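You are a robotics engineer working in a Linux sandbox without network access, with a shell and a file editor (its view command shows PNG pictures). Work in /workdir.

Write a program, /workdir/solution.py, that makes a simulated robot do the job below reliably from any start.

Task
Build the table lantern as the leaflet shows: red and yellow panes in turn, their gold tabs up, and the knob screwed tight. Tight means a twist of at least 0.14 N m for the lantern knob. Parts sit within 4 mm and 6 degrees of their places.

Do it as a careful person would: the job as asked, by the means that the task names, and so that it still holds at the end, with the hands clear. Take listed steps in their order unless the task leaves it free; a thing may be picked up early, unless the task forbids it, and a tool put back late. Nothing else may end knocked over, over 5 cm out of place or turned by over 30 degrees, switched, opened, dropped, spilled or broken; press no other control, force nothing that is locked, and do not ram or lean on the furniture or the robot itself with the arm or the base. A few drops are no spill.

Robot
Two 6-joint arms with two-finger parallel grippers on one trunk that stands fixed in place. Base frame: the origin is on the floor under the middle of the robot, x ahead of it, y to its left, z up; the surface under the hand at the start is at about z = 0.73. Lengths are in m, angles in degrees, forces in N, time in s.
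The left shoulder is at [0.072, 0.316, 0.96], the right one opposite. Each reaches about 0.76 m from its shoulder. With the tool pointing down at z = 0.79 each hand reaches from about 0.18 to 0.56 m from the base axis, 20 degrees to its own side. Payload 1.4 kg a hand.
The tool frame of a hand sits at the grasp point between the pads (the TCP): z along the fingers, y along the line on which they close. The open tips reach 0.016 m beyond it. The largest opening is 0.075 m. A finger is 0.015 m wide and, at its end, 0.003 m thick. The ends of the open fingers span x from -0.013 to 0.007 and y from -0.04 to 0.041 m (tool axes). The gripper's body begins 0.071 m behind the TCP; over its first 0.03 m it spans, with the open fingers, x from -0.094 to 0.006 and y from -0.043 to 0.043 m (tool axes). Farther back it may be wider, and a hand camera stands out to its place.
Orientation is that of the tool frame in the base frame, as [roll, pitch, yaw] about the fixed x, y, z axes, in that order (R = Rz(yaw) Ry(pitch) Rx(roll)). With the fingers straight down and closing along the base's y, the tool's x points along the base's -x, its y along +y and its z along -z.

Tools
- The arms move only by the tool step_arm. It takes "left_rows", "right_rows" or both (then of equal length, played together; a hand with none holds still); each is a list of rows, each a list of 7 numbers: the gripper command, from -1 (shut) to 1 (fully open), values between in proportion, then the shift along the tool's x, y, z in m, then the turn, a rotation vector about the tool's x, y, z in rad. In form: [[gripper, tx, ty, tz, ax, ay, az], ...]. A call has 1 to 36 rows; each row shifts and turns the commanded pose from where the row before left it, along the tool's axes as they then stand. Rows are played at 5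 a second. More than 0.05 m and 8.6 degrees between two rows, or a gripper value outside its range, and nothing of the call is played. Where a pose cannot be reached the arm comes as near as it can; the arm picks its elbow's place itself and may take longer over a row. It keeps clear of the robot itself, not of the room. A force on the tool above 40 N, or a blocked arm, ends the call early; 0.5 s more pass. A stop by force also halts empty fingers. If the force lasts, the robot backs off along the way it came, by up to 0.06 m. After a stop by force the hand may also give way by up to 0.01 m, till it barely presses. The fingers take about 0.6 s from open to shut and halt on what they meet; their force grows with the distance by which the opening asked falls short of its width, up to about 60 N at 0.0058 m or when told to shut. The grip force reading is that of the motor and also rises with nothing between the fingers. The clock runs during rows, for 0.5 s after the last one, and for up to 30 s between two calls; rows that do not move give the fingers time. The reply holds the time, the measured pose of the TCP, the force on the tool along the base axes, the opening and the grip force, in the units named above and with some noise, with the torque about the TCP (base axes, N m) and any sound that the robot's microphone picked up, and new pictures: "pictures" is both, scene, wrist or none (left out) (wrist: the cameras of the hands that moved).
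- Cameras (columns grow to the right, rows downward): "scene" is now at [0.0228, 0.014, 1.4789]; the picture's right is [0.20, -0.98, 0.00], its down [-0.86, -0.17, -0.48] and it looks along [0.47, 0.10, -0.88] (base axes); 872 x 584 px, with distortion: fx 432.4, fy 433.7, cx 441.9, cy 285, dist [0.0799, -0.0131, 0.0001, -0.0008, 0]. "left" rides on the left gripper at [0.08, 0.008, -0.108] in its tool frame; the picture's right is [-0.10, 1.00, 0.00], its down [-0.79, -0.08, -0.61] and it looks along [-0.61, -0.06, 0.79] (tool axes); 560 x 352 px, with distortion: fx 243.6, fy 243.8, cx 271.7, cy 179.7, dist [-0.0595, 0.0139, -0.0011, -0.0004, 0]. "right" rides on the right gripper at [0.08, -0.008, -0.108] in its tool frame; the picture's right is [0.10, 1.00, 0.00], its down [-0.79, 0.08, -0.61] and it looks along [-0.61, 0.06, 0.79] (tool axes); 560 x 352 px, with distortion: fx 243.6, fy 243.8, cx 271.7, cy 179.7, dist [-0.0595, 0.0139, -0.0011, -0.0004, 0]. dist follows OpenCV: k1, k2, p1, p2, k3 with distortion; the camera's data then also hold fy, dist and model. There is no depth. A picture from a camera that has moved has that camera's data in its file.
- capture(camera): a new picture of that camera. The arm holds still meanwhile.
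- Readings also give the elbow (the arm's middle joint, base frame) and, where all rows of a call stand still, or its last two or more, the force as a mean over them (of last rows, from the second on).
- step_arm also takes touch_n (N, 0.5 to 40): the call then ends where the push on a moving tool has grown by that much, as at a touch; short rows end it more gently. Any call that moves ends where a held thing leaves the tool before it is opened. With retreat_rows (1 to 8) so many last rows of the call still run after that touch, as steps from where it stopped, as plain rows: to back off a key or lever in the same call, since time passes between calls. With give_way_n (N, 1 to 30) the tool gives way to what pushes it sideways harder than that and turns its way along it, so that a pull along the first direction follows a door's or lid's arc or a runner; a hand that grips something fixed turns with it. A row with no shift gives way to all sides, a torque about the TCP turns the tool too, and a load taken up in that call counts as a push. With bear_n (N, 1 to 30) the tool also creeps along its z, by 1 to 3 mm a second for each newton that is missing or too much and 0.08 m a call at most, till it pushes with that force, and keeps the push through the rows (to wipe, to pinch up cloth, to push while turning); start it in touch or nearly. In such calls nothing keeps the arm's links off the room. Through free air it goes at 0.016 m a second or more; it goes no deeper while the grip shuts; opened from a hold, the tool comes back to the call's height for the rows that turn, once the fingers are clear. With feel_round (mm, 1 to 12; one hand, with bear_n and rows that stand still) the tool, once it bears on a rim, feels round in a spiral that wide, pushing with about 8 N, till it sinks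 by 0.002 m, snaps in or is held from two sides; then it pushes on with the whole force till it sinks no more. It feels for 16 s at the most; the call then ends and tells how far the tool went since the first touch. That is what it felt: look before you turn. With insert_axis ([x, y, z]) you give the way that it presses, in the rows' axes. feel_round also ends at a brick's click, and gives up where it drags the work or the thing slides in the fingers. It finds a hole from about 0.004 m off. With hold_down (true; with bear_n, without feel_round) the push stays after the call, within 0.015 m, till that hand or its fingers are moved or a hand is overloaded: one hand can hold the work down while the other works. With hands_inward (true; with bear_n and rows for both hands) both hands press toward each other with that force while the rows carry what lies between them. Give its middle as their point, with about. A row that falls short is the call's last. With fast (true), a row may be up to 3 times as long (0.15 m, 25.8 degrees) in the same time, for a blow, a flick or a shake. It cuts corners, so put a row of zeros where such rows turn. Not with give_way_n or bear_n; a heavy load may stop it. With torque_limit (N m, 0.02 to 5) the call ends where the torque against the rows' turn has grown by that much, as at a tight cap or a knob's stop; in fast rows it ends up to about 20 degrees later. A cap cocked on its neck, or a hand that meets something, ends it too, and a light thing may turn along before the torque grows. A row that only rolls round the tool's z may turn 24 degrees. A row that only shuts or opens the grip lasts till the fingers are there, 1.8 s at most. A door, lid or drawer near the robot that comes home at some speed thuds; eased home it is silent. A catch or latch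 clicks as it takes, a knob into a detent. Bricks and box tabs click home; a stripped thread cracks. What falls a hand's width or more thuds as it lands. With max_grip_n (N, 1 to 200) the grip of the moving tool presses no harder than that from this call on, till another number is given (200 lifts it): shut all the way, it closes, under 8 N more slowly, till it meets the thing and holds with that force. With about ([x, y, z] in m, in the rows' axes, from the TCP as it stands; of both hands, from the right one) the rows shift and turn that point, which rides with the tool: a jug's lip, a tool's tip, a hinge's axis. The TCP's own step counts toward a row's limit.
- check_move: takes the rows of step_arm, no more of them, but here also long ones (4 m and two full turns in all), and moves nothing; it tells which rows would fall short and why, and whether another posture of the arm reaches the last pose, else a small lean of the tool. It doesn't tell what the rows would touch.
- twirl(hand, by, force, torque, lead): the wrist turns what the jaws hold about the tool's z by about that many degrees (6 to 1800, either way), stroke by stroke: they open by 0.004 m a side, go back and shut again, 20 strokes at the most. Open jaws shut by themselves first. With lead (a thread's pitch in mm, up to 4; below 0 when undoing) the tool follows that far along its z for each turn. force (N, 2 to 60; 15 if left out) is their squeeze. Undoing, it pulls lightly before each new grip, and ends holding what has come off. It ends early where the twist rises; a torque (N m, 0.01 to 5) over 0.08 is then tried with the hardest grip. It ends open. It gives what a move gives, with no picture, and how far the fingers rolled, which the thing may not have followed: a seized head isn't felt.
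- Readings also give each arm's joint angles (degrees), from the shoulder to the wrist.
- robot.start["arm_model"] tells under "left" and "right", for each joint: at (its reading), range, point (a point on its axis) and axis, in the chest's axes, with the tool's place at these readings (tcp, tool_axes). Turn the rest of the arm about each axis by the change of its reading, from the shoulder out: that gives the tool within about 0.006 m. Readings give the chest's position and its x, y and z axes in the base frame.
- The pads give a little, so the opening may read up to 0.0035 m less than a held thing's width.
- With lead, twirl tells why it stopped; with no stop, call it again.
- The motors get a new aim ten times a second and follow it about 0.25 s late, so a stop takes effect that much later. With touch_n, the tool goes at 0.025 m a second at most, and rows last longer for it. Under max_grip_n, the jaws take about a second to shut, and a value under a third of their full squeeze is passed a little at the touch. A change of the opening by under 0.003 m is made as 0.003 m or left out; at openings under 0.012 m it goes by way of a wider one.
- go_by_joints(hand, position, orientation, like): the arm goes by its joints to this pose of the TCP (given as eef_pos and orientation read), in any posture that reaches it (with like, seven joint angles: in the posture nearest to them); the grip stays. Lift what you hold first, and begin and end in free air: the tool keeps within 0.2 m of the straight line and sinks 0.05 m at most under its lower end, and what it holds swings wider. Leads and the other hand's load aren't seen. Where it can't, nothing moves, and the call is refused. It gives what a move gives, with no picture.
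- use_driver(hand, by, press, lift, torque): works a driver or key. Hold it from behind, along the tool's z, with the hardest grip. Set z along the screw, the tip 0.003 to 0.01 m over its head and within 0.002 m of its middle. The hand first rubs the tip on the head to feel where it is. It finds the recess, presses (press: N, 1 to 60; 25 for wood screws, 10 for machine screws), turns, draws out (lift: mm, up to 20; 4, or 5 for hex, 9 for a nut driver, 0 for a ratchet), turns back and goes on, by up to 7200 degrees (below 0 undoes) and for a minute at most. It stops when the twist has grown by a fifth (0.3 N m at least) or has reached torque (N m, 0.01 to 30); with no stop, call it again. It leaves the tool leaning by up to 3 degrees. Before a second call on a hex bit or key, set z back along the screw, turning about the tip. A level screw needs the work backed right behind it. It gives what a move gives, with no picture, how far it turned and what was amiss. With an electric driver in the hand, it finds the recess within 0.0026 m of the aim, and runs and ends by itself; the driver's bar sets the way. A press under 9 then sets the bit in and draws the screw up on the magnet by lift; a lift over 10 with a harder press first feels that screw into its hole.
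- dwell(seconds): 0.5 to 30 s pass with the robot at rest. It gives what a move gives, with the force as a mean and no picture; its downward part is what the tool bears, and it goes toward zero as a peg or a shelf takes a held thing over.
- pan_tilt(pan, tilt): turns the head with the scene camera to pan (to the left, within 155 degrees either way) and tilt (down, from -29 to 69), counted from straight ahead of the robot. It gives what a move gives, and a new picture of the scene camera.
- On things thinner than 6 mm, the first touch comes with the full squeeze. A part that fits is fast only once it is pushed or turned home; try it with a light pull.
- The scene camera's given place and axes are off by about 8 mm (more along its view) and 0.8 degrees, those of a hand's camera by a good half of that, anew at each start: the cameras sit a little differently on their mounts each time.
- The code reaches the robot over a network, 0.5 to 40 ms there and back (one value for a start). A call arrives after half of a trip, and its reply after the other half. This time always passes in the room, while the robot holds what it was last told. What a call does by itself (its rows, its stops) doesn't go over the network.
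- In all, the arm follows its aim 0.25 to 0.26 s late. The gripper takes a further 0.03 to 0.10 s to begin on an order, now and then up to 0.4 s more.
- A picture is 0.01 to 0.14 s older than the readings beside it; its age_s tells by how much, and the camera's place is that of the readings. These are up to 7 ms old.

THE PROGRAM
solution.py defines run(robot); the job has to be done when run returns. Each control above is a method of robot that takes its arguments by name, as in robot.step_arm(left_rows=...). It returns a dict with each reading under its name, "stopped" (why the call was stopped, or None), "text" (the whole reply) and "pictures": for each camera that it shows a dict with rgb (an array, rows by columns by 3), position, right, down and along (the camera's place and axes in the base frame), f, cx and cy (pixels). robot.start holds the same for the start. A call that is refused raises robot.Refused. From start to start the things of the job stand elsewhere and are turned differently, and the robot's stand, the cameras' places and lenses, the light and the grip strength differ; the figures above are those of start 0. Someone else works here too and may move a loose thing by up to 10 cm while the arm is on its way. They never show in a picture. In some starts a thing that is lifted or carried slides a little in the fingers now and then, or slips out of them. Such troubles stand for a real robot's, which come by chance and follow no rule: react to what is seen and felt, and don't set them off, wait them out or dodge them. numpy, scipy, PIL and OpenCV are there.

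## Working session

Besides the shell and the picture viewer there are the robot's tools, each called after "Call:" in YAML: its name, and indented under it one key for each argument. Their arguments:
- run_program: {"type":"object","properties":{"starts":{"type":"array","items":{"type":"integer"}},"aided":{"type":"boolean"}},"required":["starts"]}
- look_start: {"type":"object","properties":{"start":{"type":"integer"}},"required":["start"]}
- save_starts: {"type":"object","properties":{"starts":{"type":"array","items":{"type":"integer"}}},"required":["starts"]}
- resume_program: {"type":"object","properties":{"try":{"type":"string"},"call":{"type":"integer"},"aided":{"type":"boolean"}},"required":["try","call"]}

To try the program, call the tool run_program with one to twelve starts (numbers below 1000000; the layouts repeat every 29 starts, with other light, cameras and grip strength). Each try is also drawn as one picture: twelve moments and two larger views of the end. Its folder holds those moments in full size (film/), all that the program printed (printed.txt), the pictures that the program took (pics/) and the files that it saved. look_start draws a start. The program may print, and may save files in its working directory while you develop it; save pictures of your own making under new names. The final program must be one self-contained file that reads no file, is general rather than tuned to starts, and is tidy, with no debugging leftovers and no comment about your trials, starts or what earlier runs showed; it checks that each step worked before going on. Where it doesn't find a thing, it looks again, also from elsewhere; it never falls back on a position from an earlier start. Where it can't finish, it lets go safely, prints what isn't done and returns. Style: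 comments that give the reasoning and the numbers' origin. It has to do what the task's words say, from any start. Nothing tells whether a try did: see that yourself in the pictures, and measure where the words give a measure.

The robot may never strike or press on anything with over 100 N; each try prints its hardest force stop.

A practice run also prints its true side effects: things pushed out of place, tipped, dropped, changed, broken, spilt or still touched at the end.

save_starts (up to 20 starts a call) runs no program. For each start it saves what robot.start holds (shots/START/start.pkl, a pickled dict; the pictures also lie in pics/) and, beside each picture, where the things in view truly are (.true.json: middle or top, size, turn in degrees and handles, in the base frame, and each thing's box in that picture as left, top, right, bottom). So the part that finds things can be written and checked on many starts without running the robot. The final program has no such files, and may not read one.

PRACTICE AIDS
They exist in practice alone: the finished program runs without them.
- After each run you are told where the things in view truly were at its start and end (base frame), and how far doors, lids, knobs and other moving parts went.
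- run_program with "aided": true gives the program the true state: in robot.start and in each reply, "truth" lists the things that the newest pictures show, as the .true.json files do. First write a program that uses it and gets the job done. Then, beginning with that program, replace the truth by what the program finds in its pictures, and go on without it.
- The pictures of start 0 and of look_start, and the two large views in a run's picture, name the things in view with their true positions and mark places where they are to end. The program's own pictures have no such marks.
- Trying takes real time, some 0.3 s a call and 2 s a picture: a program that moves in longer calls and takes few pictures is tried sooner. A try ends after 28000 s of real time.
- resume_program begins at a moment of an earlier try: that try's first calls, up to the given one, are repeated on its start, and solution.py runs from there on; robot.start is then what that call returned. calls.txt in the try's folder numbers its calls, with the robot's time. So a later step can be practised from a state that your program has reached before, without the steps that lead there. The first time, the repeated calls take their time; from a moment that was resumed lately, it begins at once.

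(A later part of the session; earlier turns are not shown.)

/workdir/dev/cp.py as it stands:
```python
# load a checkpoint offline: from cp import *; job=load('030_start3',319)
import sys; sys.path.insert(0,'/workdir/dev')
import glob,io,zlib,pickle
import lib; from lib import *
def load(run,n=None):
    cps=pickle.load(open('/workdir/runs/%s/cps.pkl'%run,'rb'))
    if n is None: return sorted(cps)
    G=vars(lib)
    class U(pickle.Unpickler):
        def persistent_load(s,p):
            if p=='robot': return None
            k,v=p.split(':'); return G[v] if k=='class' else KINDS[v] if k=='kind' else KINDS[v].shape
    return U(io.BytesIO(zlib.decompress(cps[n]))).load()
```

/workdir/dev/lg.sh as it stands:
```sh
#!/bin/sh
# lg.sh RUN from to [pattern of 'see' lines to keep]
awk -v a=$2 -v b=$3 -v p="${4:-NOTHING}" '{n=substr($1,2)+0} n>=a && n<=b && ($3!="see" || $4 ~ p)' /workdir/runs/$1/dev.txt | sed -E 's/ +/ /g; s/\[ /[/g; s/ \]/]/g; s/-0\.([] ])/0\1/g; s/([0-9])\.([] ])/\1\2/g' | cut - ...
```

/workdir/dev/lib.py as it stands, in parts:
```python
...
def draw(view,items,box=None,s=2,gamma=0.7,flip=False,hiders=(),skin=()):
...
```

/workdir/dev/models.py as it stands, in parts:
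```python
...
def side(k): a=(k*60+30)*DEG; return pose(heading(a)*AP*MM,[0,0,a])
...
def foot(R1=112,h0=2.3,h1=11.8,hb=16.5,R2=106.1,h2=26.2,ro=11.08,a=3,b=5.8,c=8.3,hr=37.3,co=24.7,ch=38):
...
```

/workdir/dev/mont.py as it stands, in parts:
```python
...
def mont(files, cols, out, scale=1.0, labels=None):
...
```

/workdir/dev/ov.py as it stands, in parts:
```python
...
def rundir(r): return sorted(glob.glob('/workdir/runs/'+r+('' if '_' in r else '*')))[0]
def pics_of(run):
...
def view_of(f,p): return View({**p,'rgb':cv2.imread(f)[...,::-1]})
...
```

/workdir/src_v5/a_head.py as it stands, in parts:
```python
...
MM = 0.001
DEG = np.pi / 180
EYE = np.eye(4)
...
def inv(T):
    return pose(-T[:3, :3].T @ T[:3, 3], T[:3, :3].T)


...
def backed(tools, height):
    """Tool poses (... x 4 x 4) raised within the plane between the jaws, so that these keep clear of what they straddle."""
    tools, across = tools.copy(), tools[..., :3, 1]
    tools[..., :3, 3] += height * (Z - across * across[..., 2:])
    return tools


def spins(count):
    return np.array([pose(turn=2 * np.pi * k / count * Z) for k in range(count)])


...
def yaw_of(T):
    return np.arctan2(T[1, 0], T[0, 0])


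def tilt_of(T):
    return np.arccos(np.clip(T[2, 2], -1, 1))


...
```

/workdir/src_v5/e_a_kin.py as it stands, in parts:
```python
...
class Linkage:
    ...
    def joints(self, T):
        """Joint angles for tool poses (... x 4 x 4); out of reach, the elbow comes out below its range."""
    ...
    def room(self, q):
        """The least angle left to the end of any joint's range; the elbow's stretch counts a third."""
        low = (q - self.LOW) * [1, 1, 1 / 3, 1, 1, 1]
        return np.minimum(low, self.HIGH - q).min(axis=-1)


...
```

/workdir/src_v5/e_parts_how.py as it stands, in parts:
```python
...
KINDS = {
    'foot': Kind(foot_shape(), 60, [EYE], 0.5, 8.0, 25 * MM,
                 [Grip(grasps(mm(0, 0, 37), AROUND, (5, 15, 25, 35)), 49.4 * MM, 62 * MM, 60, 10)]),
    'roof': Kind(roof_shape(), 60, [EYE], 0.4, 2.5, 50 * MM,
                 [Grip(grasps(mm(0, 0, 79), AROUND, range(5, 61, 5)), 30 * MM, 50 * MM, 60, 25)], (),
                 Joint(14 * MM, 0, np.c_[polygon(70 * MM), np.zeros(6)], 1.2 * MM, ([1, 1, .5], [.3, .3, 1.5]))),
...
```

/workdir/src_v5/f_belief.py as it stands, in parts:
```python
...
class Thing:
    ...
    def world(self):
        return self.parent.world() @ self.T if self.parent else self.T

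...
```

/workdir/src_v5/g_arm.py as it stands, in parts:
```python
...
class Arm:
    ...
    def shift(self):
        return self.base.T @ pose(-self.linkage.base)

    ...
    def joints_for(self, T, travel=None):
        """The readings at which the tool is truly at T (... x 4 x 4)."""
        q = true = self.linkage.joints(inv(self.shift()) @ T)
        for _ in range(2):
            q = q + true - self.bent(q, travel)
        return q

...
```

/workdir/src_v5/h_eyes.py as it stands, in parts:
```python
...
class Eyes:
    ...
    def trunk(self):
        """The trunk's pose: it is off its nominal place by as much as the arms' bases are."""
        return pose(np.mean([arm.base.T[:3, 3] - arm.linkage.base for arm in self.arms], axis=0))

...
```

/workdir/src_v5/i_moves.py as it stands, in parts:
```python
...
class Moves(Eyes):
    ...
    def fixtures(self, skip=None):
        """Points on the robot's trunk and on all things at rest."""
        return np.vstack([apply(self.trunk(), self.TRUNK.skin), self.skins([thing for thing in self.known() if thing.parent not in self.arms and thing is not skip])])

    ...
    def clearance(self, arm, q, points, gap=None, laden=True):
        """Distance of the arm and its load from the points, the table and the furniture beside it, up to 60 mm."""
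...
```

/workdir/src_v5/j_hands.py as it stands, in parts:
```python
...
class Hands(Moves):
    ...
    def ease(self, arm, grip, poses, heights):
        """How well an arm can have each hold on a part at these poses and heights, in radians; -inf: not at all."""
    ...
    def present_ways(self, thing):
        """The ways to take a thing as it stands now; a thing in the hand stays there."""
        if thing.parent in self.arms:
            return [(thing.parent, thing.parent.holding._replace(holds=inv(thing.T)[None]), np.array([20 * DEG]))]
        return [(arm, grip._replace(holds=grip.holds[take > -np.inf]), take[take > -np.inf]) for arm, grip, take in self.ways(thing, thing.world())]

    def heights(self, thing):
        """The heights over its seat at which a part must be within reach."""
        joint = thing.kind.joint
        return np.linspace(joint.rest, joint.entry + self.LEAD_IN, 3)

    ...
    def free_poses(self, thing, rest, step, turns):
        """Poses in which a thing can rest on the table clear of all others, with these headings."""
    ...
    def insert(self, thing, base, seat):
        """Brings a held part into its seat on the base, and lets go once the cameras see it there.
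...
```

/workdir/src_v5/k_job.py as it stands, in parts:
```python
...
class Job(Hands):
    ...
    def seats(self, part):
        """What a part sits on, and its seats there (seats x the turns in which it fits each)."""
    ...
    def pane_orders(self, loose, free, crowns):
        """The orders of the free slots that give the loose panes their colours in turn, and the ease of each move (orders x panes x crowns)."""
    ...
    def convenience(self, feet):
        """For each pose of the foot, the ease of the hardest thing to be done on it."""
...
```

View /workdir/view/fd.png

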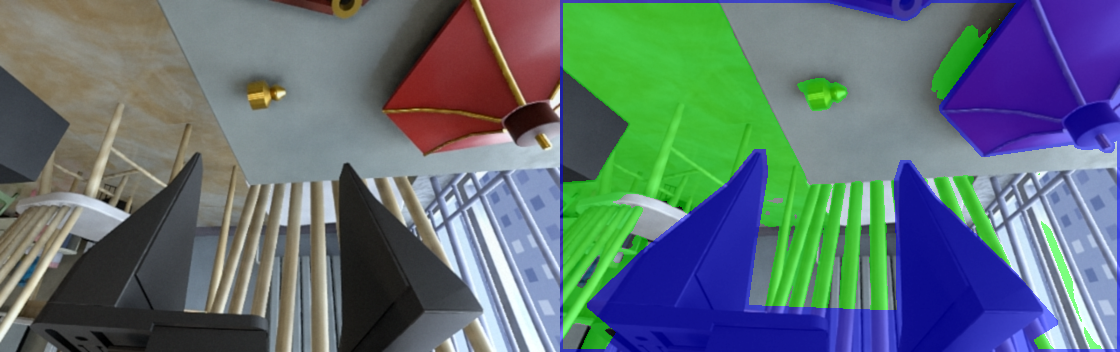

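```bash
cd /workdir; export OMP_NUM_THREADS=1 OPENBLAS_NUM_THREADS=1; W=150 dev/lg.sh 032_start35 4 20 knob | grep -v "find . scene [^k]" | head -50; cat > dev/k6.py <<'E'
from cp import *
print(load(sys.argv[1])); c=load(sys.argv[1],int(sys.argv[2])); k=eval('c.'+sys.argv[3])
pts=c.fixtures(k); print(k.world()[:3,3],c.foot.world()[:3,3], k.world()[:3,2],c.trunk()[:3,3])
for arm,grip,take in c.present_ways(k):
    rows=[]
    for h,t in zip(grip.holds,take):
        T=k.world()@h
        cl=[c.clearance(arm,arm.joints_for(backed(T,z)),pts,grip.opening,False)/MM for z in(0,.035,.07)]
        rows.append((float(round(min(cl),1)),np.round(cl,1).tolist(),round(t/DEG),round(180-tilt_of(T)/DEG),round(np.arctan2(T[1,2],T[0,2])/DEG)))
    print(arm.side,grip.opening,len(rows),sorted(rows,reverse=True)[:4])
E
python3 dev/k6.py 032_start35 17 knob
```

```text
[4 8s] CHECKPOINT 4 cpu 1
[4 8s] > get_ready
[5 10s] < find True [354.6 142.8 730] yaw 27.6 tilt 0.0
[5 10s] < find True [621 -225.2 730] yaw 7.7 tilt 0.0
[5 10s] < find True [261 -113.3 730] yaw 10.6 tilt 0.0
[5 10s] < find True [304.1 504.7 730] yaw -70.7 tilt 0.0
[5 10s] < find True [231.5 338.9 730] yaw -7.9 tilt 0.0
[5 10s] < find True [548.5 157 730] yaw 4.4 tilt 0.0
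[5 10s] < find True [337.7 -262.3 730] yaw 0.0 tilt 0.0
[5 10s] > find . scene knob
[5 10s] < find False [0 0 0] yaw 0.0 tilt 0.0
[5 10s] > watch left [348.8 140.7 780] 0.9599
[6 35s] < watch True q [-34 7 107 57 -8 -49] d 0.29
[7 35s] orient left share 0.73 len 7544 [13.3 -7.9 6 -1.3 -2.8 -0.3]
[7 35s] > find . left knob
[7 35s] < find False [0 0 0] yaw 0.0 tilt 0.0
[7 35s] > watch left [306.8 502.7 780] 0.9599
[8 42s] < watch True q [24 5 111 57 -24 -80] d 0.29
[9 42s] > find . left knob
[9 42s] < find False [0 0 0] yaw 0.0 tilt 0.0
[9 42s] > park left
[10 47s] > watch right [348.7 140.5 780] 0.9599
[12 56s] < watch True q [56 54 34 79 -7 -33] d 0.28
[13 56s] orient right share 0.82 len 5142 [15.5 19.3 3.4 2.2 -1.6 -0.8]
[13 56s] > find . right knob
[13 56s] < find True [181.3 34.5 744] yaw -95.9 tilt 90.0
[13 56s] > watch right [253.5 -114.9 780] 0.9599
[14 65s] < watch True q [50 5 109 66 10 112] d 0.28
[15 65s] > park right
[16 71s] CHECKPOINT 16 cpu 28
[16 71s] > place_foot
[16 71s] CHECKPOINT 16 cpu 28
[16 71s] > peer [182.3 55.6 744]
[16 71s] > watch left [182.3 55.6 744] 0.9599 None
[18 81s] < watch True q [-59 2 119 58 10 106] d 0.29
[19 81s] see knob True l#19 0.78/142 l#19 0.79/142 d [0.2 -0.1 0 0 0 0] 
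[19 81s] > find . left knob
[19 81s] < find True [181.4 35.5 744] yaw 82.6 tilt 90.0
[19 81s] > shunt knob .
[19 81s] TROUBLE in shunt no hand can handle the knob where it is
[19 81s] > take_stock None
[19 81s] > withdraw
[0, 4, 16, 51]Traceback (most recent call last):
  File "/workdir/dev/k6.py", line 2, in <module>
    print(load(sys.argv[1])); c=load(sys.argv[1],int(sys.argv[2])); k=eval('c.'+sys.argv[3])
                                ~~~~^^^^^^^^^^^^^^^^^^^^^^^^^^^^^^
  File "/workdir/dev/cp.py", line 13, in load
    return U(io.BytesIO(zlib.decompress(cps[n]))).load()
                                        ~~~^^^
KeyError: 17
```

View /workdir/runs/032_start35/film.png

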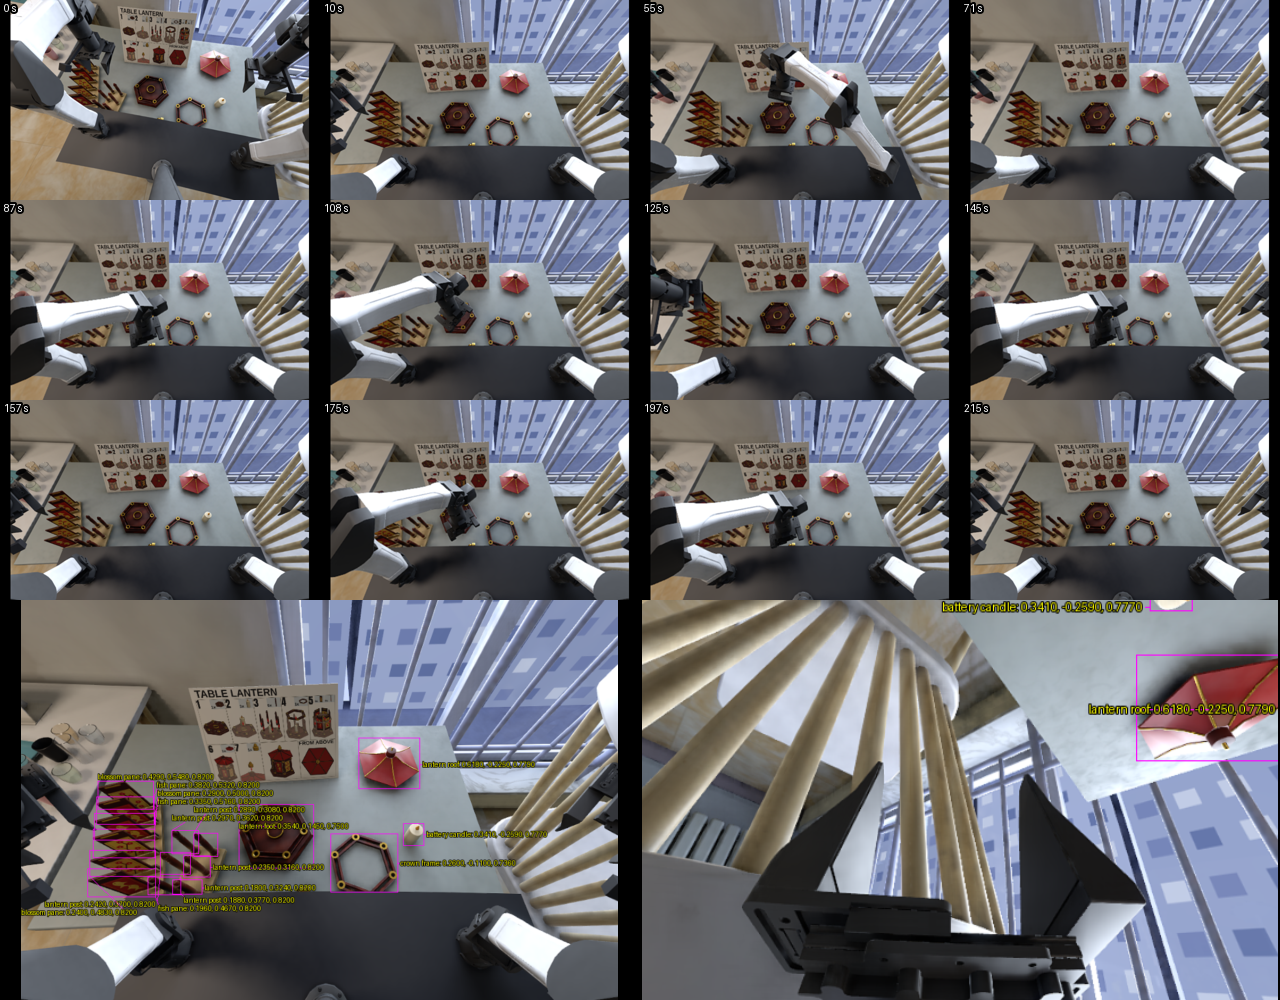

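```bash
cd /workdir; export OMP_NUM_THREADS=1 OPENBLAS_NUM_THREADS=1; python3 dev/k6.py 032_start35 51 knob 2>&1 | tail -5; python3 - <<'E'
import sys; sys.path.insert(0,'/workdir/dev')
from cp import *
print(load('032_start38')); n=load('032_start38')
c=load('032_start38',n[-2]); p=c.panes[0]; print(p.world()[:3,3],c.left.base.T[:3,3],c.left.errors[0]/DEG)
for g in p.kind.grips:
    arm=c.left; tools=p.world()@g.holds; true=inv(arm.shift())@tools
    for h,T in zip(g.holds,true):
        r=[arm.linkage.joints(backed(T,z))-arm.errors[0] for z in(0,.035,.07)]
        if min(arm.linkage.room(q) for q in r)>-8*DEG: print(g.width,round(180-tilt_of(T)/DEG),[round(arm.linkage.room(q)/DEG,1) for q in r],(r[0]/DEG).round(), (arm.joints_for(p.world()@h)/DEG).round())
c=load('032_start38',n[2]); print(c.convenience(c.foot.world()[None])/DEG,c.panes[0].world()[:3,3],[round(t.world()[0,3],3) for t in c.panes])
E
W=150 dev/lg.sh 032_start38 14 22
```

```text
[0.1867 0.0358 0.744 ] [0.3529 0.1427 0.7299] [ 0.019   0.9998 -0.    ] [ 0.0154 -0.003  -0.0038]
left 0.05 10 [(-17.1, [-17.1, -16.9, -7.5], 18, 20, -91), (-17.1, [-17.1, -17.0, -7.5], 16, 25, -91), (-17.2, [-17.2, -16.2, -5.9], 13, 0, -86), (-17.3, [-17.3, -15.6, -7.4], 15, 5, -91)]
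left 0.038 39 [(-4.1, [-4.1, 1.5, 12.4], 12, 25, -169), (-4.1, [-4.1, 1.5, 12.2], 11, 27, -158), (-4.3, [-4.3, 1.4, 12.1], 11, 29, -149), (-4.8, [-4.8, 1.2, 11.7], 10, 35, -133)]
right 0.05 5 [(-17.2, [-17.2, -16.2, -6.9], 13, 0, -86), (-21.1, [-21.1, -17.4, -5.1], 14, 5, -91), (-26.2, [-26.2, -17.4, -7.2], 15, 10, -91), (-26.2, [-26.2, -17.4, -13.5], 12, 20, -91)]
right 0.038 20 [(-4.0, [-4.0, 1.4, 12.8], 11, 25, 179), (-4.6, [-4.6, 1.5, 12.4], 10, 25, -169), (-7.3, [-7.3, 1.4, 12.2], 3, 27, -158), (-17.3, [-17.3, -13.6, -1.2], 14, 14, -160)]
[0, 4, 15, 17, 50, 84, 116, 148, 183, 216, 248, 282, 321, 359, 398, 441, 486, 508]
[0.7124 0.3226 0.7424] [0.0464 0.2965 0.9621] [-0.2323  0.9051  0.0253 -0.8605 -1.2322  3.5624]
0.06 40 [np.float64(-3.3), np.float64(-4.8), np.float64(-6.7)] [ 2. 79.  4. 57.  1. -4.] [ 2. 79.  4. 57.  1. -4.]
0.06 45 [np.float64(-0.1), np.float64(-1.5), np.float64(-3.3)] [ 2. 75. 14. 46.  1. -4.] [ 2. 75. 14. 46.  1. -4.]
0.06 50 [np.float64(10.6), np.float64(7.8), np.float64(-0.1)] [ 2. 61. 46. 24.  1. -3.] [ 2. 60. 46. 24.  1. -3.]
0.06 55 [np.float64(14.9), np.float64(13.2), np.float64(10.6)] [ 2. 56. 59. 11.  1. -3.] [ 2. 55. 59. 11.  1. -3.]
0.06 60 [np.float64(18.0), np.float64(16.7), np.float64(14.9)] [ 2. 53. 68. -0.  1. -3.] [ 2. 52. 68. -1.  1. -3.]
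[-10.] [0.7128 0.3277 0.7438] [np.float64(0.713), np.float64(0.663), np.float64(0.613), np.float64(0.563), np.float64(0.513), np.float64(0.463)]
[14 63s] > park right
[15 68s] CHECKPOINT 15 cpu 27
[15 68s] > place_foot
[15 68s] CHECKPOINT 15 cpu 29
[15 68s] > peer [344.7 -407.1 744]
[15 68s] > watch right [344.7 -407.1 744] 0.9599 None
[16 74s] < watch True q [-4 12 112 58 21 84] d 0.28
[17 74s] > find . right knob
[17 74s] < find True [336.4 -430.1 744] yaw 106.1 tilt 90.0
[17 74s] CHECKPOINT 17 cpu 31
[17 74s] > add_one [candle]
[18 74s] > watch right [393.8 7.9 793.5] 0.4363 2.564 [] []
[19 85s] < watch True q [25 -4 144 -4 -28 -24] d 0.28
[19 85s] > take candle plan(left w38)
```

```bash
cd /workdir; export OMP_NUM_THREADS=1 OPENBLAS_NUM_THREADS=1; cat dev/pm.py; cat > dev/pm2.py <<'E'
from cp import *
c=load(sys.argv[1],int(sys.argv[2]))
def matrix(foot):
    crown=foot@c.seats(c.crown)[1][0,0]; goals=crown@c.seats(c.panes[0])[1][:,:1]
    print('foot',(foot[:2,3]/MM).round(),'normals',[round(np.arctan2(g[0,1,1],g[0,0,1])/DEG) for g in goals])
    for pane in c.panes:
        row=[]
        for g in goals:
            best=(-99,'')
            for (arm,grip,take),turn in itertools.product(c.present_ways(pane),spins(2)):
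                if not len(take): continue
                holds=turn@grip.holds; e=np.minimum(take-30*DEG*(holds[:,1,2]>np.sin(42*DEG)),c.ease(arm,grip._replace(holds=holds),g,c.heights(pane)[::2])[0]); i=e.argmax()
                best=max(best,(e[i]/DEG,'%s%d/%d'%(arm.side[0],grip.width/MM,180-tilt_of(holds[i])/DEG)))
            row.append('%4.0f %-7s'%best)
        print('  %.2f'%pane.world()[0,3],*row)
matrix(c.foot.world())
goals=c.free_poses(c.foot,EYE,15*MM,yaw_of(c.foot.world())+np.arange(-24,25,12)*DEG); print(len(goals),goals[:,:2,3].min(0),goals[:,:2,3].max(0))
goals=goals[np.linalg.norm(goals[:,:2,3]-c.foot.world()[:2,3],axis=1)<.18]
e=c.pane_orders(c.panes,range(6),goals@c.seats(c.crown)[1][0,0])[1].min(axis=1).max(axis=0)
for i in np.argsort(-e)[:2]: print(e[i]/DEG); matrix(goals[i])
E
python3 dev/pm2.py 032_start38 15
```

```text
# pane/slot matrix at the first pane step
from sim import *
class Stop(Exception): pass
class P(Sim):
    def add_one(c,parts):
        if parts is c.panes:
            base,seats=c.seats(parts[0]); print(c.s,c.notes[:3],'slot normals',[round(wrap(yaw_of(base.world()@seats[k,0])+90*DEG)/DEG) for k in range(6)])
            for p in parts:
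                o=[]
                for k in range(6):
                    e=c.prospect(c.present_ways(p),base.world()@seats[k],c.heights(p)); pl=c.choose(p,base.world()@seats[k],c.heights(p))
                    o.append('%4.0f %-7s'%(e/DEG,'%s%d/%.0f'%(pl.arm.side[0],pl.grip.width/MM,180-tilt_of(pl.hold)/DEG) if pl else '-'))
                print('  ',(p.world()[:2,3]/MM).round(),p.tints[0],*o)
            raise Stop
        for t in parts:
            b,s=c.seats(t); t.seat(b,s[parts.index(t),0])
        c.count_in(parts)
for s in map(int,sys.argv[1:]):
    try: P(s).build()
    except Stop: pass
foot [397.   9.] normals [27, 87, 147, -153, -93, -33]
  0.71  -22 l60/59     8 l60/59     8 l60/59   -99          -22 l60/59   -22 l60/59 
  0.66  -20 l60/50     9 l60/54    10 l60/50   -99           -1 l60/40    -1 l60/40 
  0.61  -19 l60/50     9 l60/54    13 l60/40   -99            1 l60/40     9 l60/40 
  0.56  -18 l60/50     9 l60/54    15 l60/30   -99            1 l60/40     9 l60/40 
  0.51  -18 l60/50     9 l60/54    17 l60/25   -99            1 l60/40     9 l60/40 
  0.46  -17 l60/50     9 l60/54    17 l60/25   -99            1 l60/40     9 l60/40 
334 [ 0.3641 -0.4983] [0.5748 0.4469]
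-17.192258366136315
foot [364. -18.] normals [15, 75, 135, -165, -105, -45]
  0.71  -22 l60/59    -4 l60/59     8 l60/59    -6 l60/59   -22 l60/59   -22 l60/59 
  0.66  -20 l60/50    -4 l60/59    10 l60/50    -6 l60/59   -20 l60/50    -1 l60/40 
  0.61  -18 l60/45    -4 l60/59    13 l60/40    -6 l60/59   -18 l60/45    10 l60/40 
  0.56  -17 l60/45    -4 l60/59    15 l60/30    -6 l60/59   -17 l60/45    10 l60/40 
  0.51  -17 l60/45    -4 l60/59    17 l60/25    -6 l60/59   -17 l60/45    10 l60/40 
  0.46  -16 l60/45    -4 l60/59    17 l60/25    -6 l60/59   -16 l60/45    10 l60/40 
-18.18192593943514
foot [379. -33.] normals [15, 75, 135, -165, -105, -45]
  0.71  -22 l60/59    -4 l60/59     8 l60/59    -6 l60/59   -22 l60/59   -22 l60/59 
  0.66  -20 l60/50    -4 l60/59    10 l60/50    -6 l60/59   -20 l60/50    -1 l60/40 
  0.61  -19 l60/50    -4 l60/59    13 l60/40    -6 l60/59   -19 l60/50     5 l60/40 
  0.56  -18 l60/50    -4 l60/59    15 l60/30    -6 l60/59   -18 l60/50     5 l60/40 
  0.51  -18 l60/50    -4 l60/59    17 l60/25    -6 l60/59   -18 l60/50     5 l60/40 
  0.46  -17 l60/50    -4 l60/59    17 l60/25    -6 l60/59   -17 l60/50     5 l60/40 
```

```bash
cd /workdir; export OMP_NUM_THREADS=1 OPENBLAS_NUM_THREADS=1; python3 - <<'E'
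import sys; sys.path.insert(0,'/workdir/dev')
from cp import *
c=load('032_start38',15); arm=c.left
for p in c.panes[5],c.panes[4]:
  g=p.kind.grips[0]; print(p.world()[:3,3])
  for h in g.holds:
    T=inv(arm.shift())@p.world()@h
    r=[arm.linkage.joints(backed(T,z))-arm.errors[0] for z in(0,.04,.07)]
    pt=180-tilt_of(T)/DEG
    if round(pt)%10<2 or round(pt)%10>8: print(round(pt),round(np.arctan2(T[1,2],T[0,2])/DEG),[round(float(arm.linkage.room(q)/DEG),1) for q in r],(r[0]/DEG).round(),(r[2]/DEG).round())
E
```

```text
[0.4632 0.3148 0.7438]
10 -101 [17.5, 8.8, 1.5] [ 12.  38.  75.  70.  11. -83.] [ 12.  39.  59.  87.  11. -83.]
10 105 [17.3, 8.6, 1.3] [-7. 39. 75. 71. -8. 77.] [-7. 39. 58. 87. -8. 77.]
10 105 [17.5, 8.5, 1.0] [  4.  36.  76.  70.  -9. -91.] [  4.  37.  58.  87.  -9. -91.]
10 -101 [17.6, 8.6, 1.1] [ 1. 36. 76. 70. 11. 85.] [ 1. 37. 58. 87. 11. 85.]
20 99 [16.1, 7.1, -0.5] [  0.  36.  75.  72. -19. -96.] [  0.  37.  57.  88. -19. -96.]
20 -94 [16.3, 7.3, -0.2] [ 5. 36. 75. 72. 21. 89.] [ 5. 37. 57. 88. 21. 89.]
30 97 [13.5, 4.5, -3.0] [  -4.   38.   73.   75.  -28. -101.] [  -4.   39.   56.   91.  -28. -101.]
30 -91 [13.9, 4.9, -2.6] [ 9. 38. 74. 74. 31. 94.] [ 9. 39. 56. 91. 31. 94.]
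40 95 [9.3, 0.5, -7.0] [  -8.   41.   71.   79.  -38. -107.] [  -8.   42.   54.   95.  -38. -107.]
40 -90 [9.9, 1.1, -6.4] [ 13.  41.  72.  78.  40. 100.] [ 13.  41.  55.  94.  40. 100.]
50 95 [2.9, -5.7, -13.1] [ -11.   46.   68.   85.  -46. -114.] [ -11.   46.   51.  101.  -46. -114.]
50 -89 [3.8, -4.8, -12.2] [ 17.  45.  68.  84.  49. 108.] [ 16.  45.  52. 100.  49. 107.]
[0.513  0.317  0.7438]
10 -90 [12.5, 2.9, -6.5] [ 12.  48.  58.  75.  11. -84.] [ 12.  52.  35.  94.  11. -84.]
10 96 [11.9, 2.2, -7.5] [-6. 49. 57. 76. -9. 77.] [-6. 53. 34. 96. -9. 77.]
0 160 [13.0, 3.2, -6.4] [  8.  47.  59.  75.   1. -88.] [  8.  51.  35.  94.   1. -88.]
0 160 [12.8, 3.0, -6.8] [-3. 47. 58. 75.  1. 81.] [-3. 51. 34. 95.  1. 81.]
10 96 [12.5, 2.6, -7.4] [  4.  46.  59.  76.  -9. -92.] [  4.  51.  34.  95.  -9. -92.]
10 -90 [12.7, 2.8, -7.1] [ 1. 46. 59. 75. 11. 85.] [ 1. 51. 34. 95. 11. 85.]
20 94 [10.9, 0.8, -9.5] [  0.  47.  58.  77. -19. -96.] [  0.  52.  32.  98. -19. -96.]
20 -88 [11.6, 1.6, -8.5] [ 5. 46. 58. 76. 21. 89.] [ 5. 51. 33. 97. 21. 89.]
30 94 [8.0, -2.2, -13.3] [  -3.   49.   56.   80.  -29. -101.] [  -3.   55.   28.  101.  -29. -101.]
30 -88 [9.1, -0.9, -11.4] [ 9. 48. 57. 79. 31. 93.] [ 9. 53. 31. 99. 31. 93.]
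40 94 [3.2, -7.2, -21.2] [  -7.   52.   52.   85.  -38. -106.] [  -7.   61.   19.  109.  -38. -106.]
40 -88 [5.0, -5.1, -16.6] [12. 51. 54. 83. 41. 99.] [ 12.  57.  26. 105.  41.  99.]
50 93 [-4.3, -15.4, -29.1] [ -10.   57.   46.   92.  -47. -113.] [ -10.   67.   12.  117.  -47. -113.]
50 -87 [-1.7, -12.1, -27.2] [ 15.  56.  49.  90.  50. 106.] [ 15.  66.  13. 115.  50. 105.]
```

```bash
cd /workdir; W=200 dev/lg.sh 032_start46 300 354 'pane|crown' | grep -v "see pane. True s#[0-9]* [0-9./]* d" | cut -c1-190 | head -70
```

```text
[300 489s] line to [330.5 411.8 935.8] miss [1.4 0.3 0 0.1 -0.1 0.1] F [0 0 -4] w 0.3 gap 4.0
[301 497s] > insert pane0 crown [0 73.6 -128] yaw 180.0 tilt 0.0
[304 497s] see crown True r#302 0.86/1236 l#303 0.90/1156 s#304 0.82/1464 d [0.1 0 0 0 0 0] 
[304 497s] see pane0 True r#302 0.96/689 l#303 0.78/396 s#304 0.73/246 d [0.5 -0.4 0.5 -0.2 0 0.1] 
[305 499s] line to [346.5 147.2 1057.2] miss [-0.3 0.9 -0.2 0 0.1 0] F [4 -2 3] w 0.3 gap 4.0
[308 499s] see crown True r#306 0.84/1183 l#307 0.91/1188 s#308 0.83/1427 d [0 0 0 0 0 0] 
[308 499s] see pane0 True r#306 0.81/689 l#307 0.71/398 s#308 0.70/236 r#306 0.83/689 l#307 0.74/398 s#308 0.71/236 d [0 -0.1 -0.1 0 0 0] 
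[308 499s] settle [0.5 -0.2 -0.3] -> [0.5 -0.2 -0.3] max 0.5 in 0
[308 499s] > sink pane0 crown [0 73.6 -128] yaw 180.0 tilt 0.0
[310 504s] line to [347.9 146.4 1042] miss [0.3 -0.2 0.5 -0.1 0.3 -0.1] F [4 -2 2] w 0.3 gap 4.0
[311 506s] line to [347.9 146.4 1021.7] miss [-0.6 0.3 -2.2 0.1 0.1 -0.1] F [3 -2 2] w 0.3 gap 4.0
[312 509s] line to [347.9 146.4 979.5] miss [-0.5 0.2 0.3 0.2 0.3 0] F [3 -2 2] w 0.3 gap 4.0
[313 511s] line to [347.9 146.4 939.8] miss [-1.1 0.7 -0.3 0.1 0.2 0] F [0 0 2] w 0.3 gap 4.0
[314 513s] line to [347.9 146.4 928.9] miss [-0.8 0.5 0.6 0.1 0.3 0] F [0 0 4] w 0.3 gap 4.0
[315 515s] line to [347.9 146.4 923.4] miss [-0.6 0.3 -0.3 0.1 0 0] F [2 -1 3] w 0.3 gap 4.0
[316 516s] line to [347.9 146.4 917.2] miss [-0.6 0.2 0.2 0.1 0.2 -0.2] F [-1 0 2] w 0.3 gap 4.0
[316 516s] < sink True rel [1.1 -0.4 4.4 -0.1 -0.2 -0.2]
[319 516s] see crown True r#317 0.86/1120 l#318 0.90/1588 s#319 0.80/1213 d [-0.1 -0.1 0.1 0 0 0] 
[319 516s] see pane0 True r#317 0.59/273 l#318 0.45/90 s#319 0.49/69 r#317 0.57/274 l#318 0.49/85 s#319 0.50/70 d [-0.1 0 0.2 0 -0.1 0] 
[319 516s] > let_go left
[322 522s] line to [347.2 146.1 947.5] miss [0.4 -0.2 -0.4 0 0.1 -0.1] F [2 -1 -2] w 0.0 gap 22.0
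[325 522s] see crown True r#323 0.88/1124 l#324 0.90/1834 s#325 0.82/1272 d [-0.1 0 0 0 0 0] 
[325 522s] see pane0 True r#323 0.52/372 l#324 0.74/189 s#325 0.39/90 r#323 0.79/407 l#324 0.43/162 s#325 0.67/86 d [-1 0.2 -3.2 -1.9 -0.4 -0.1] 
[325 522s] < insert None rel [1 -0.2 -3.2 1.9 0.4 -0.1]
[325 522s] TROUBLE in add_one the pane does not sit right
[325 522s] > take_stock None
[325 522s] > withdraw
[327 525s] > park right
[328 532s] > park left
[330 536s] see pane0 True s#330 0.74/115 s#330 0.74/110 d [0 0 0 0 0 -0.1] 
[330 536s] see pane0 True s#330 0.73/115 s#330 0.78/111 d [0 0 0 0 0 0] 
[330 536s] > add_one [pane0 pane1 pane2 pane3 pane4 pane5]
[331 536s] see pane0 True s#331 0.71/115 s#331 0.74/113 d [0 0 0 0 0 0] 
[331 536s] > watch right [351.3 146.2 921.8] 0.4363 3.141 [] []
[332 546s] < watch True q [36 10 95 39 -39 -40] d 0.28
[332 546s] > take pane0 plan(left w5)
[334 551s] see crown True l#334 0.83/1685 d [0 0 0 0 0 0] 
[334 551s] see pane0 True l#334 0.75/175 l#334 0.81/171 d [-0.2 -0.3 0.2 0.3 0 0.1] 
[335 554s] line to [346.5 151.5 932.9] miss [-0.2 -1.3 0.2 0 0 -0.1] F [2 1 2] w 0.0 gap 22.0
[336 554s] see crown True l#336 0.83/1816 d [0 0 0 0 0 0] 
[336 554s] see pane0 True l#336 0.74/158 l#336 0.87/121 d [0.1 0 0.1 0.1 0 0.1] 
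[337 556s] line to [346.6 150.6 908] miss [4.7 -3 5.5 -0.6 -1.1 0] F [1 0 4] w 0.0 gap 22.0
[349 567s] settle [-4.8 3 -5.6] -> [-4.4 2.9 -4.7] max 4.4 in 12
[351 569s] shut 40 gap 4.0
[353 578s] line to [351.5 150 1069.7] miss [0.8 0.4 -1.3 0 0 0] F [-2 3 -4] w 0.3 gap 3.7
[354 580s] > insert pane0 crown [0 73.6 -128] yaw 180.0 tilt 0.0
```

```bash
cd /workdir; W=200 dev/lg.sh 032_start46 604 668 'knob' | cut -c1-170 | head -90
```

```text
[606 962s] < insert None rel [-0.5 0.7 -0.4 0 0 0.3]
[606 962s] CHECKPOINT 606 cpu 194
[606 962s] > add_one [knob]
[607 962s] see knob True s#607 0.91/120 d [0 0 0 0 0 0] 
[607 962s] > peer [208.4 -339.7 744]
[607 962s] > watch right [208.4 -339.7 744] 0.9599 None
[609 973s] < watch True q [4 -18 128 77 12 110] d 0.33
[610 973s] see knob True r#610 0.77/137 r#610 0.80/136 d [0 0 0 0 0 0] 
[610 973s] > find . right knob
[610 973s] < find True [212.3 -360 744] yaw 100.7 tilt 90.0
[610 973s] > watch left [351.5 73.4 1012.6] 0.4363 2.053 [] []
[611 980s] < watch True q [-69 -2 74 84 -39 -63] d 0.27
[611 980s] > take knob plan(right w28)
[614 984s] see knob False r#614 0.00/210 r#614 0.05/210 d [0 0 0 0 0 0] 
[614 984s] TROUBLE in take the knob is not where it was
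[614 984s] > take_stock knob
[614 984s] > withdraw
[616 985s] > park left
[617 991s] > park right
[619 995s] see knob False s#619 0.00/120 s#619 0.00/65 d [0 0 0 0 0 0] 
[619 995s] > find . scene knob
[619 995s] < find True [221.1 -305.5 744] yaw -123.9 tilt 90.0
[619 995s] > add_one [knob]
[620 995s] see knob True s#620 0.91/101 d [-0.1 0.1 0 0 0 -0.3] 
[620 995s] > peer [233.8 -289.5 744]
[620 995s] > watch right [233.8 -289.5 744] 0.9599 None
[622 1001s] < watch True q [12 -12 134 63 13 103] d 0.28
[623 1001s] see knob True r#623 0.76/158 r#623 0.78/157 d [0.1 0 0 0 0 -0.1] 
[623 1001s] > find . right knob
[623 1001s] < find False [221.1 -305.4 744] yaw -127.2 tilt 90.0
[623 1001s] TROUBLE in add_one the knob does not show from near
[623 1001s] > take_stock knob
[623 1001s] > withdraw
[625 1004s] > park right
[626 1007s] > park left
[627 1007s] see knob True s#627 0.88/101 d [-0.1 0 0 0 0 0] 
[627 1007s] > find . scene knob
[627 1007s] < find False [221.1 -305.4 744] yaw -127.8 tilt 90.0
[627 1007s] > add_one [knob]
[628 1007s] > find . scene knob
[628 1007s] < find False [221.1 -305.4 744] yaw -127.8 tilt 90.0
[628 1007s] > peer [243.6 -280.9 730]
[628 1007s] > watch right [243.6 -280.9 730] 0.9599 None
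[629 1014s] < watch True q [14 -9 135 60 13 104] d 0.28
[630 1014s] > find . right knob
[630 1014s] < find True [222 -305.9 744] yaw -133.4 tilt 90.0
[630 1014s] > peer [234.7 -289.9 744]
[630 1014s] > watch right [234.7 -289.9 744] 0.9599 None
[630 1014s] < watch True q [14 -9 135 60 13 105] d 0.27
[631 1014s] see knob True r#631 0.78/163 r#631 0.80/161 d [0.2 -0.2 0 0 0 0.5] 
[631 1014s] > find . right knob
[631 1014s] < find True [222.1 -306.1 744] yaw -133.2 tilt 90.0
[631 1014s] > watch left [351.5 73.5 1012.6] 0.4363 -2.356 [] []
[632 1023s] < watch True q [-13 -7 80 80 35 54] d 0.27
[632 1023s] > take knob plan(right w28)
[635 1031s] see knob True r#635 0.78/165 r#635 0.78/165 d [0.3 0.4 0 0 0 0.4] 
[636 1033s] line to [232.3 -293 775.1] miss [1.8 1 -0.8 0.1 0 0] F [0 0 0] w 0.0 gap 49.8
[637 1033s] see knob True r#637 0.74/175 r#637 0.77/175 d [-0.1 0 0 0 0 0.2] 
[638 1035s] line to [232.2 -292.9 750.1] miss [3.1 1.1 -1.9 0.4 -0.5 0] F [-1 0 1] w 0.0 gap 49.8
[640 1037s] settle [-3.1 -1.1 2] -> [0.6 0.5 1.1] max 0.7 in 2
[642 1040s] shut 30 gap 26.5
[643 1042s] line to [231.4 -293.4 789] miss [-2.2 -0.9 -1 -0.2 0.4 0.1] F [2 0 -3] w 0.3 gap 26.5
[645 1052s] > insert knob roof [0 0 92] yaw 165.0 tilt 0.0
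[648 1052s] see knob True l#646 0.86/47 r#647 0.74/143 l#646 0.91/49 r#647 0.88/134 d [1.6 1.5 -0.3 2.9 -2.9 0] 
[649 1054s] line to [347.1 68.6 1007.5] miss [-1.2 -0.8 -0.6 -0.2 0.2 0.1] F [-3 -3 -3] w 0.3 gap 26.5
[652 1054s] see knob True l#650 0.92/48 r#651 0.83/140 d [0.4 0.4 -0.1 0.1 -0.2 0] 
[656 1059s] settle [0.9 -0.4 -0.8] -> [0 0.1 0.6] max 0.1 in 4
[656 1059s] > sink knob roof [0 0 92] yaw 165.0 tilt 0.0
[658 1062s] line to [347.1 68.6 994.5] miss [0.5 0.8 1.4 0.2 -0.2 0] F [0 0 3] w 0.3 gap 26.5
[658 1062s] < sink True rel [-1 -0.3 0 0 0.3 0]
[661 1062s] see knob True l#659 0.75/44 r#660 0.86/140 d [-0.1 -0.1 0 -0.3 0.3 0] 
[661 1062s] > let_go right
[664 1067s] line to [348 69.3 1026.4] miss [0.4 0.8 1.4 0.1 -0.1 0] F [0 0 -3] w 0.0 gap 49.5
[667 1067s] see knob True l#665 0.86/112 r#666 0.73/211 l#665 0.84/111 r#666 0.76/211 d [0 0.1 0.8 -0.1 -0.1 0] 
[667 1067s] < insert None rel [-0.1 -0.1 0.8 0.1 0 0]
[667 1067s] CHECKPOINT 667 cpu 214
[667 1067s] > screw
[667 1067s] > park right
```

```bash
cd /workdir; export OMP_NUM_THREADS=1; S=1.3 python3 dev/ov.py 032_start46 317 323 318 324
```

```text
(no output)
```

View /workdir/view/ov.png

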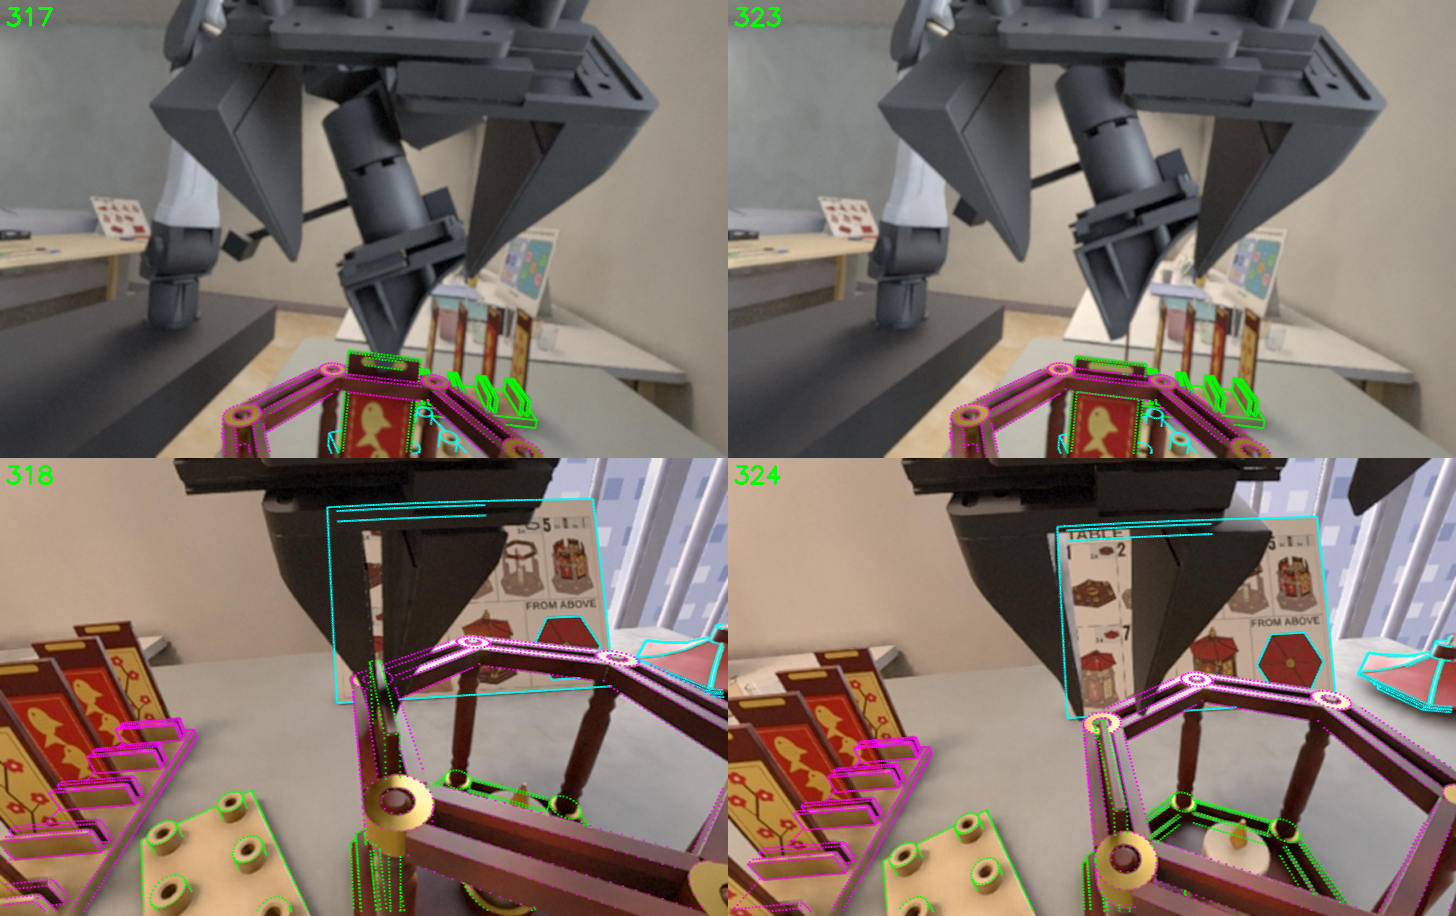

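```bash
cd /workdir; export OMP_NUM_THREADS=1; python3 - <<'E'
import sys; sys.path.insert(0,'/workdir/dev')
from ov import *
run=rundir('032_start46'); P=pics_of(run); obs=pickle.load(open(run+'/obs.pkl','rb')); ims=[]
for n in 317,323:
    v=view_of(*P[n]); os_=[o for o in obs if o['n']==n and o['names']==['pane0']]; cr=[o for o in obs if o['n']==n and o['names']==['crown']][-1]
    box=(215,0,325,95)
    ims.append(draw(v,[],box=box,s=4,flip=True))
    for T in (os_[0]['T0'],os_[-1]['T']): ims.append(draw(v,[(KINDS['pane'].shape,T),(KINDS['crown'].shape,cr['T'])],box=box,s=4,flip=True))
mont(ims,3,'/workdir/view/ov.png')
E
```

```text
(no output)
```

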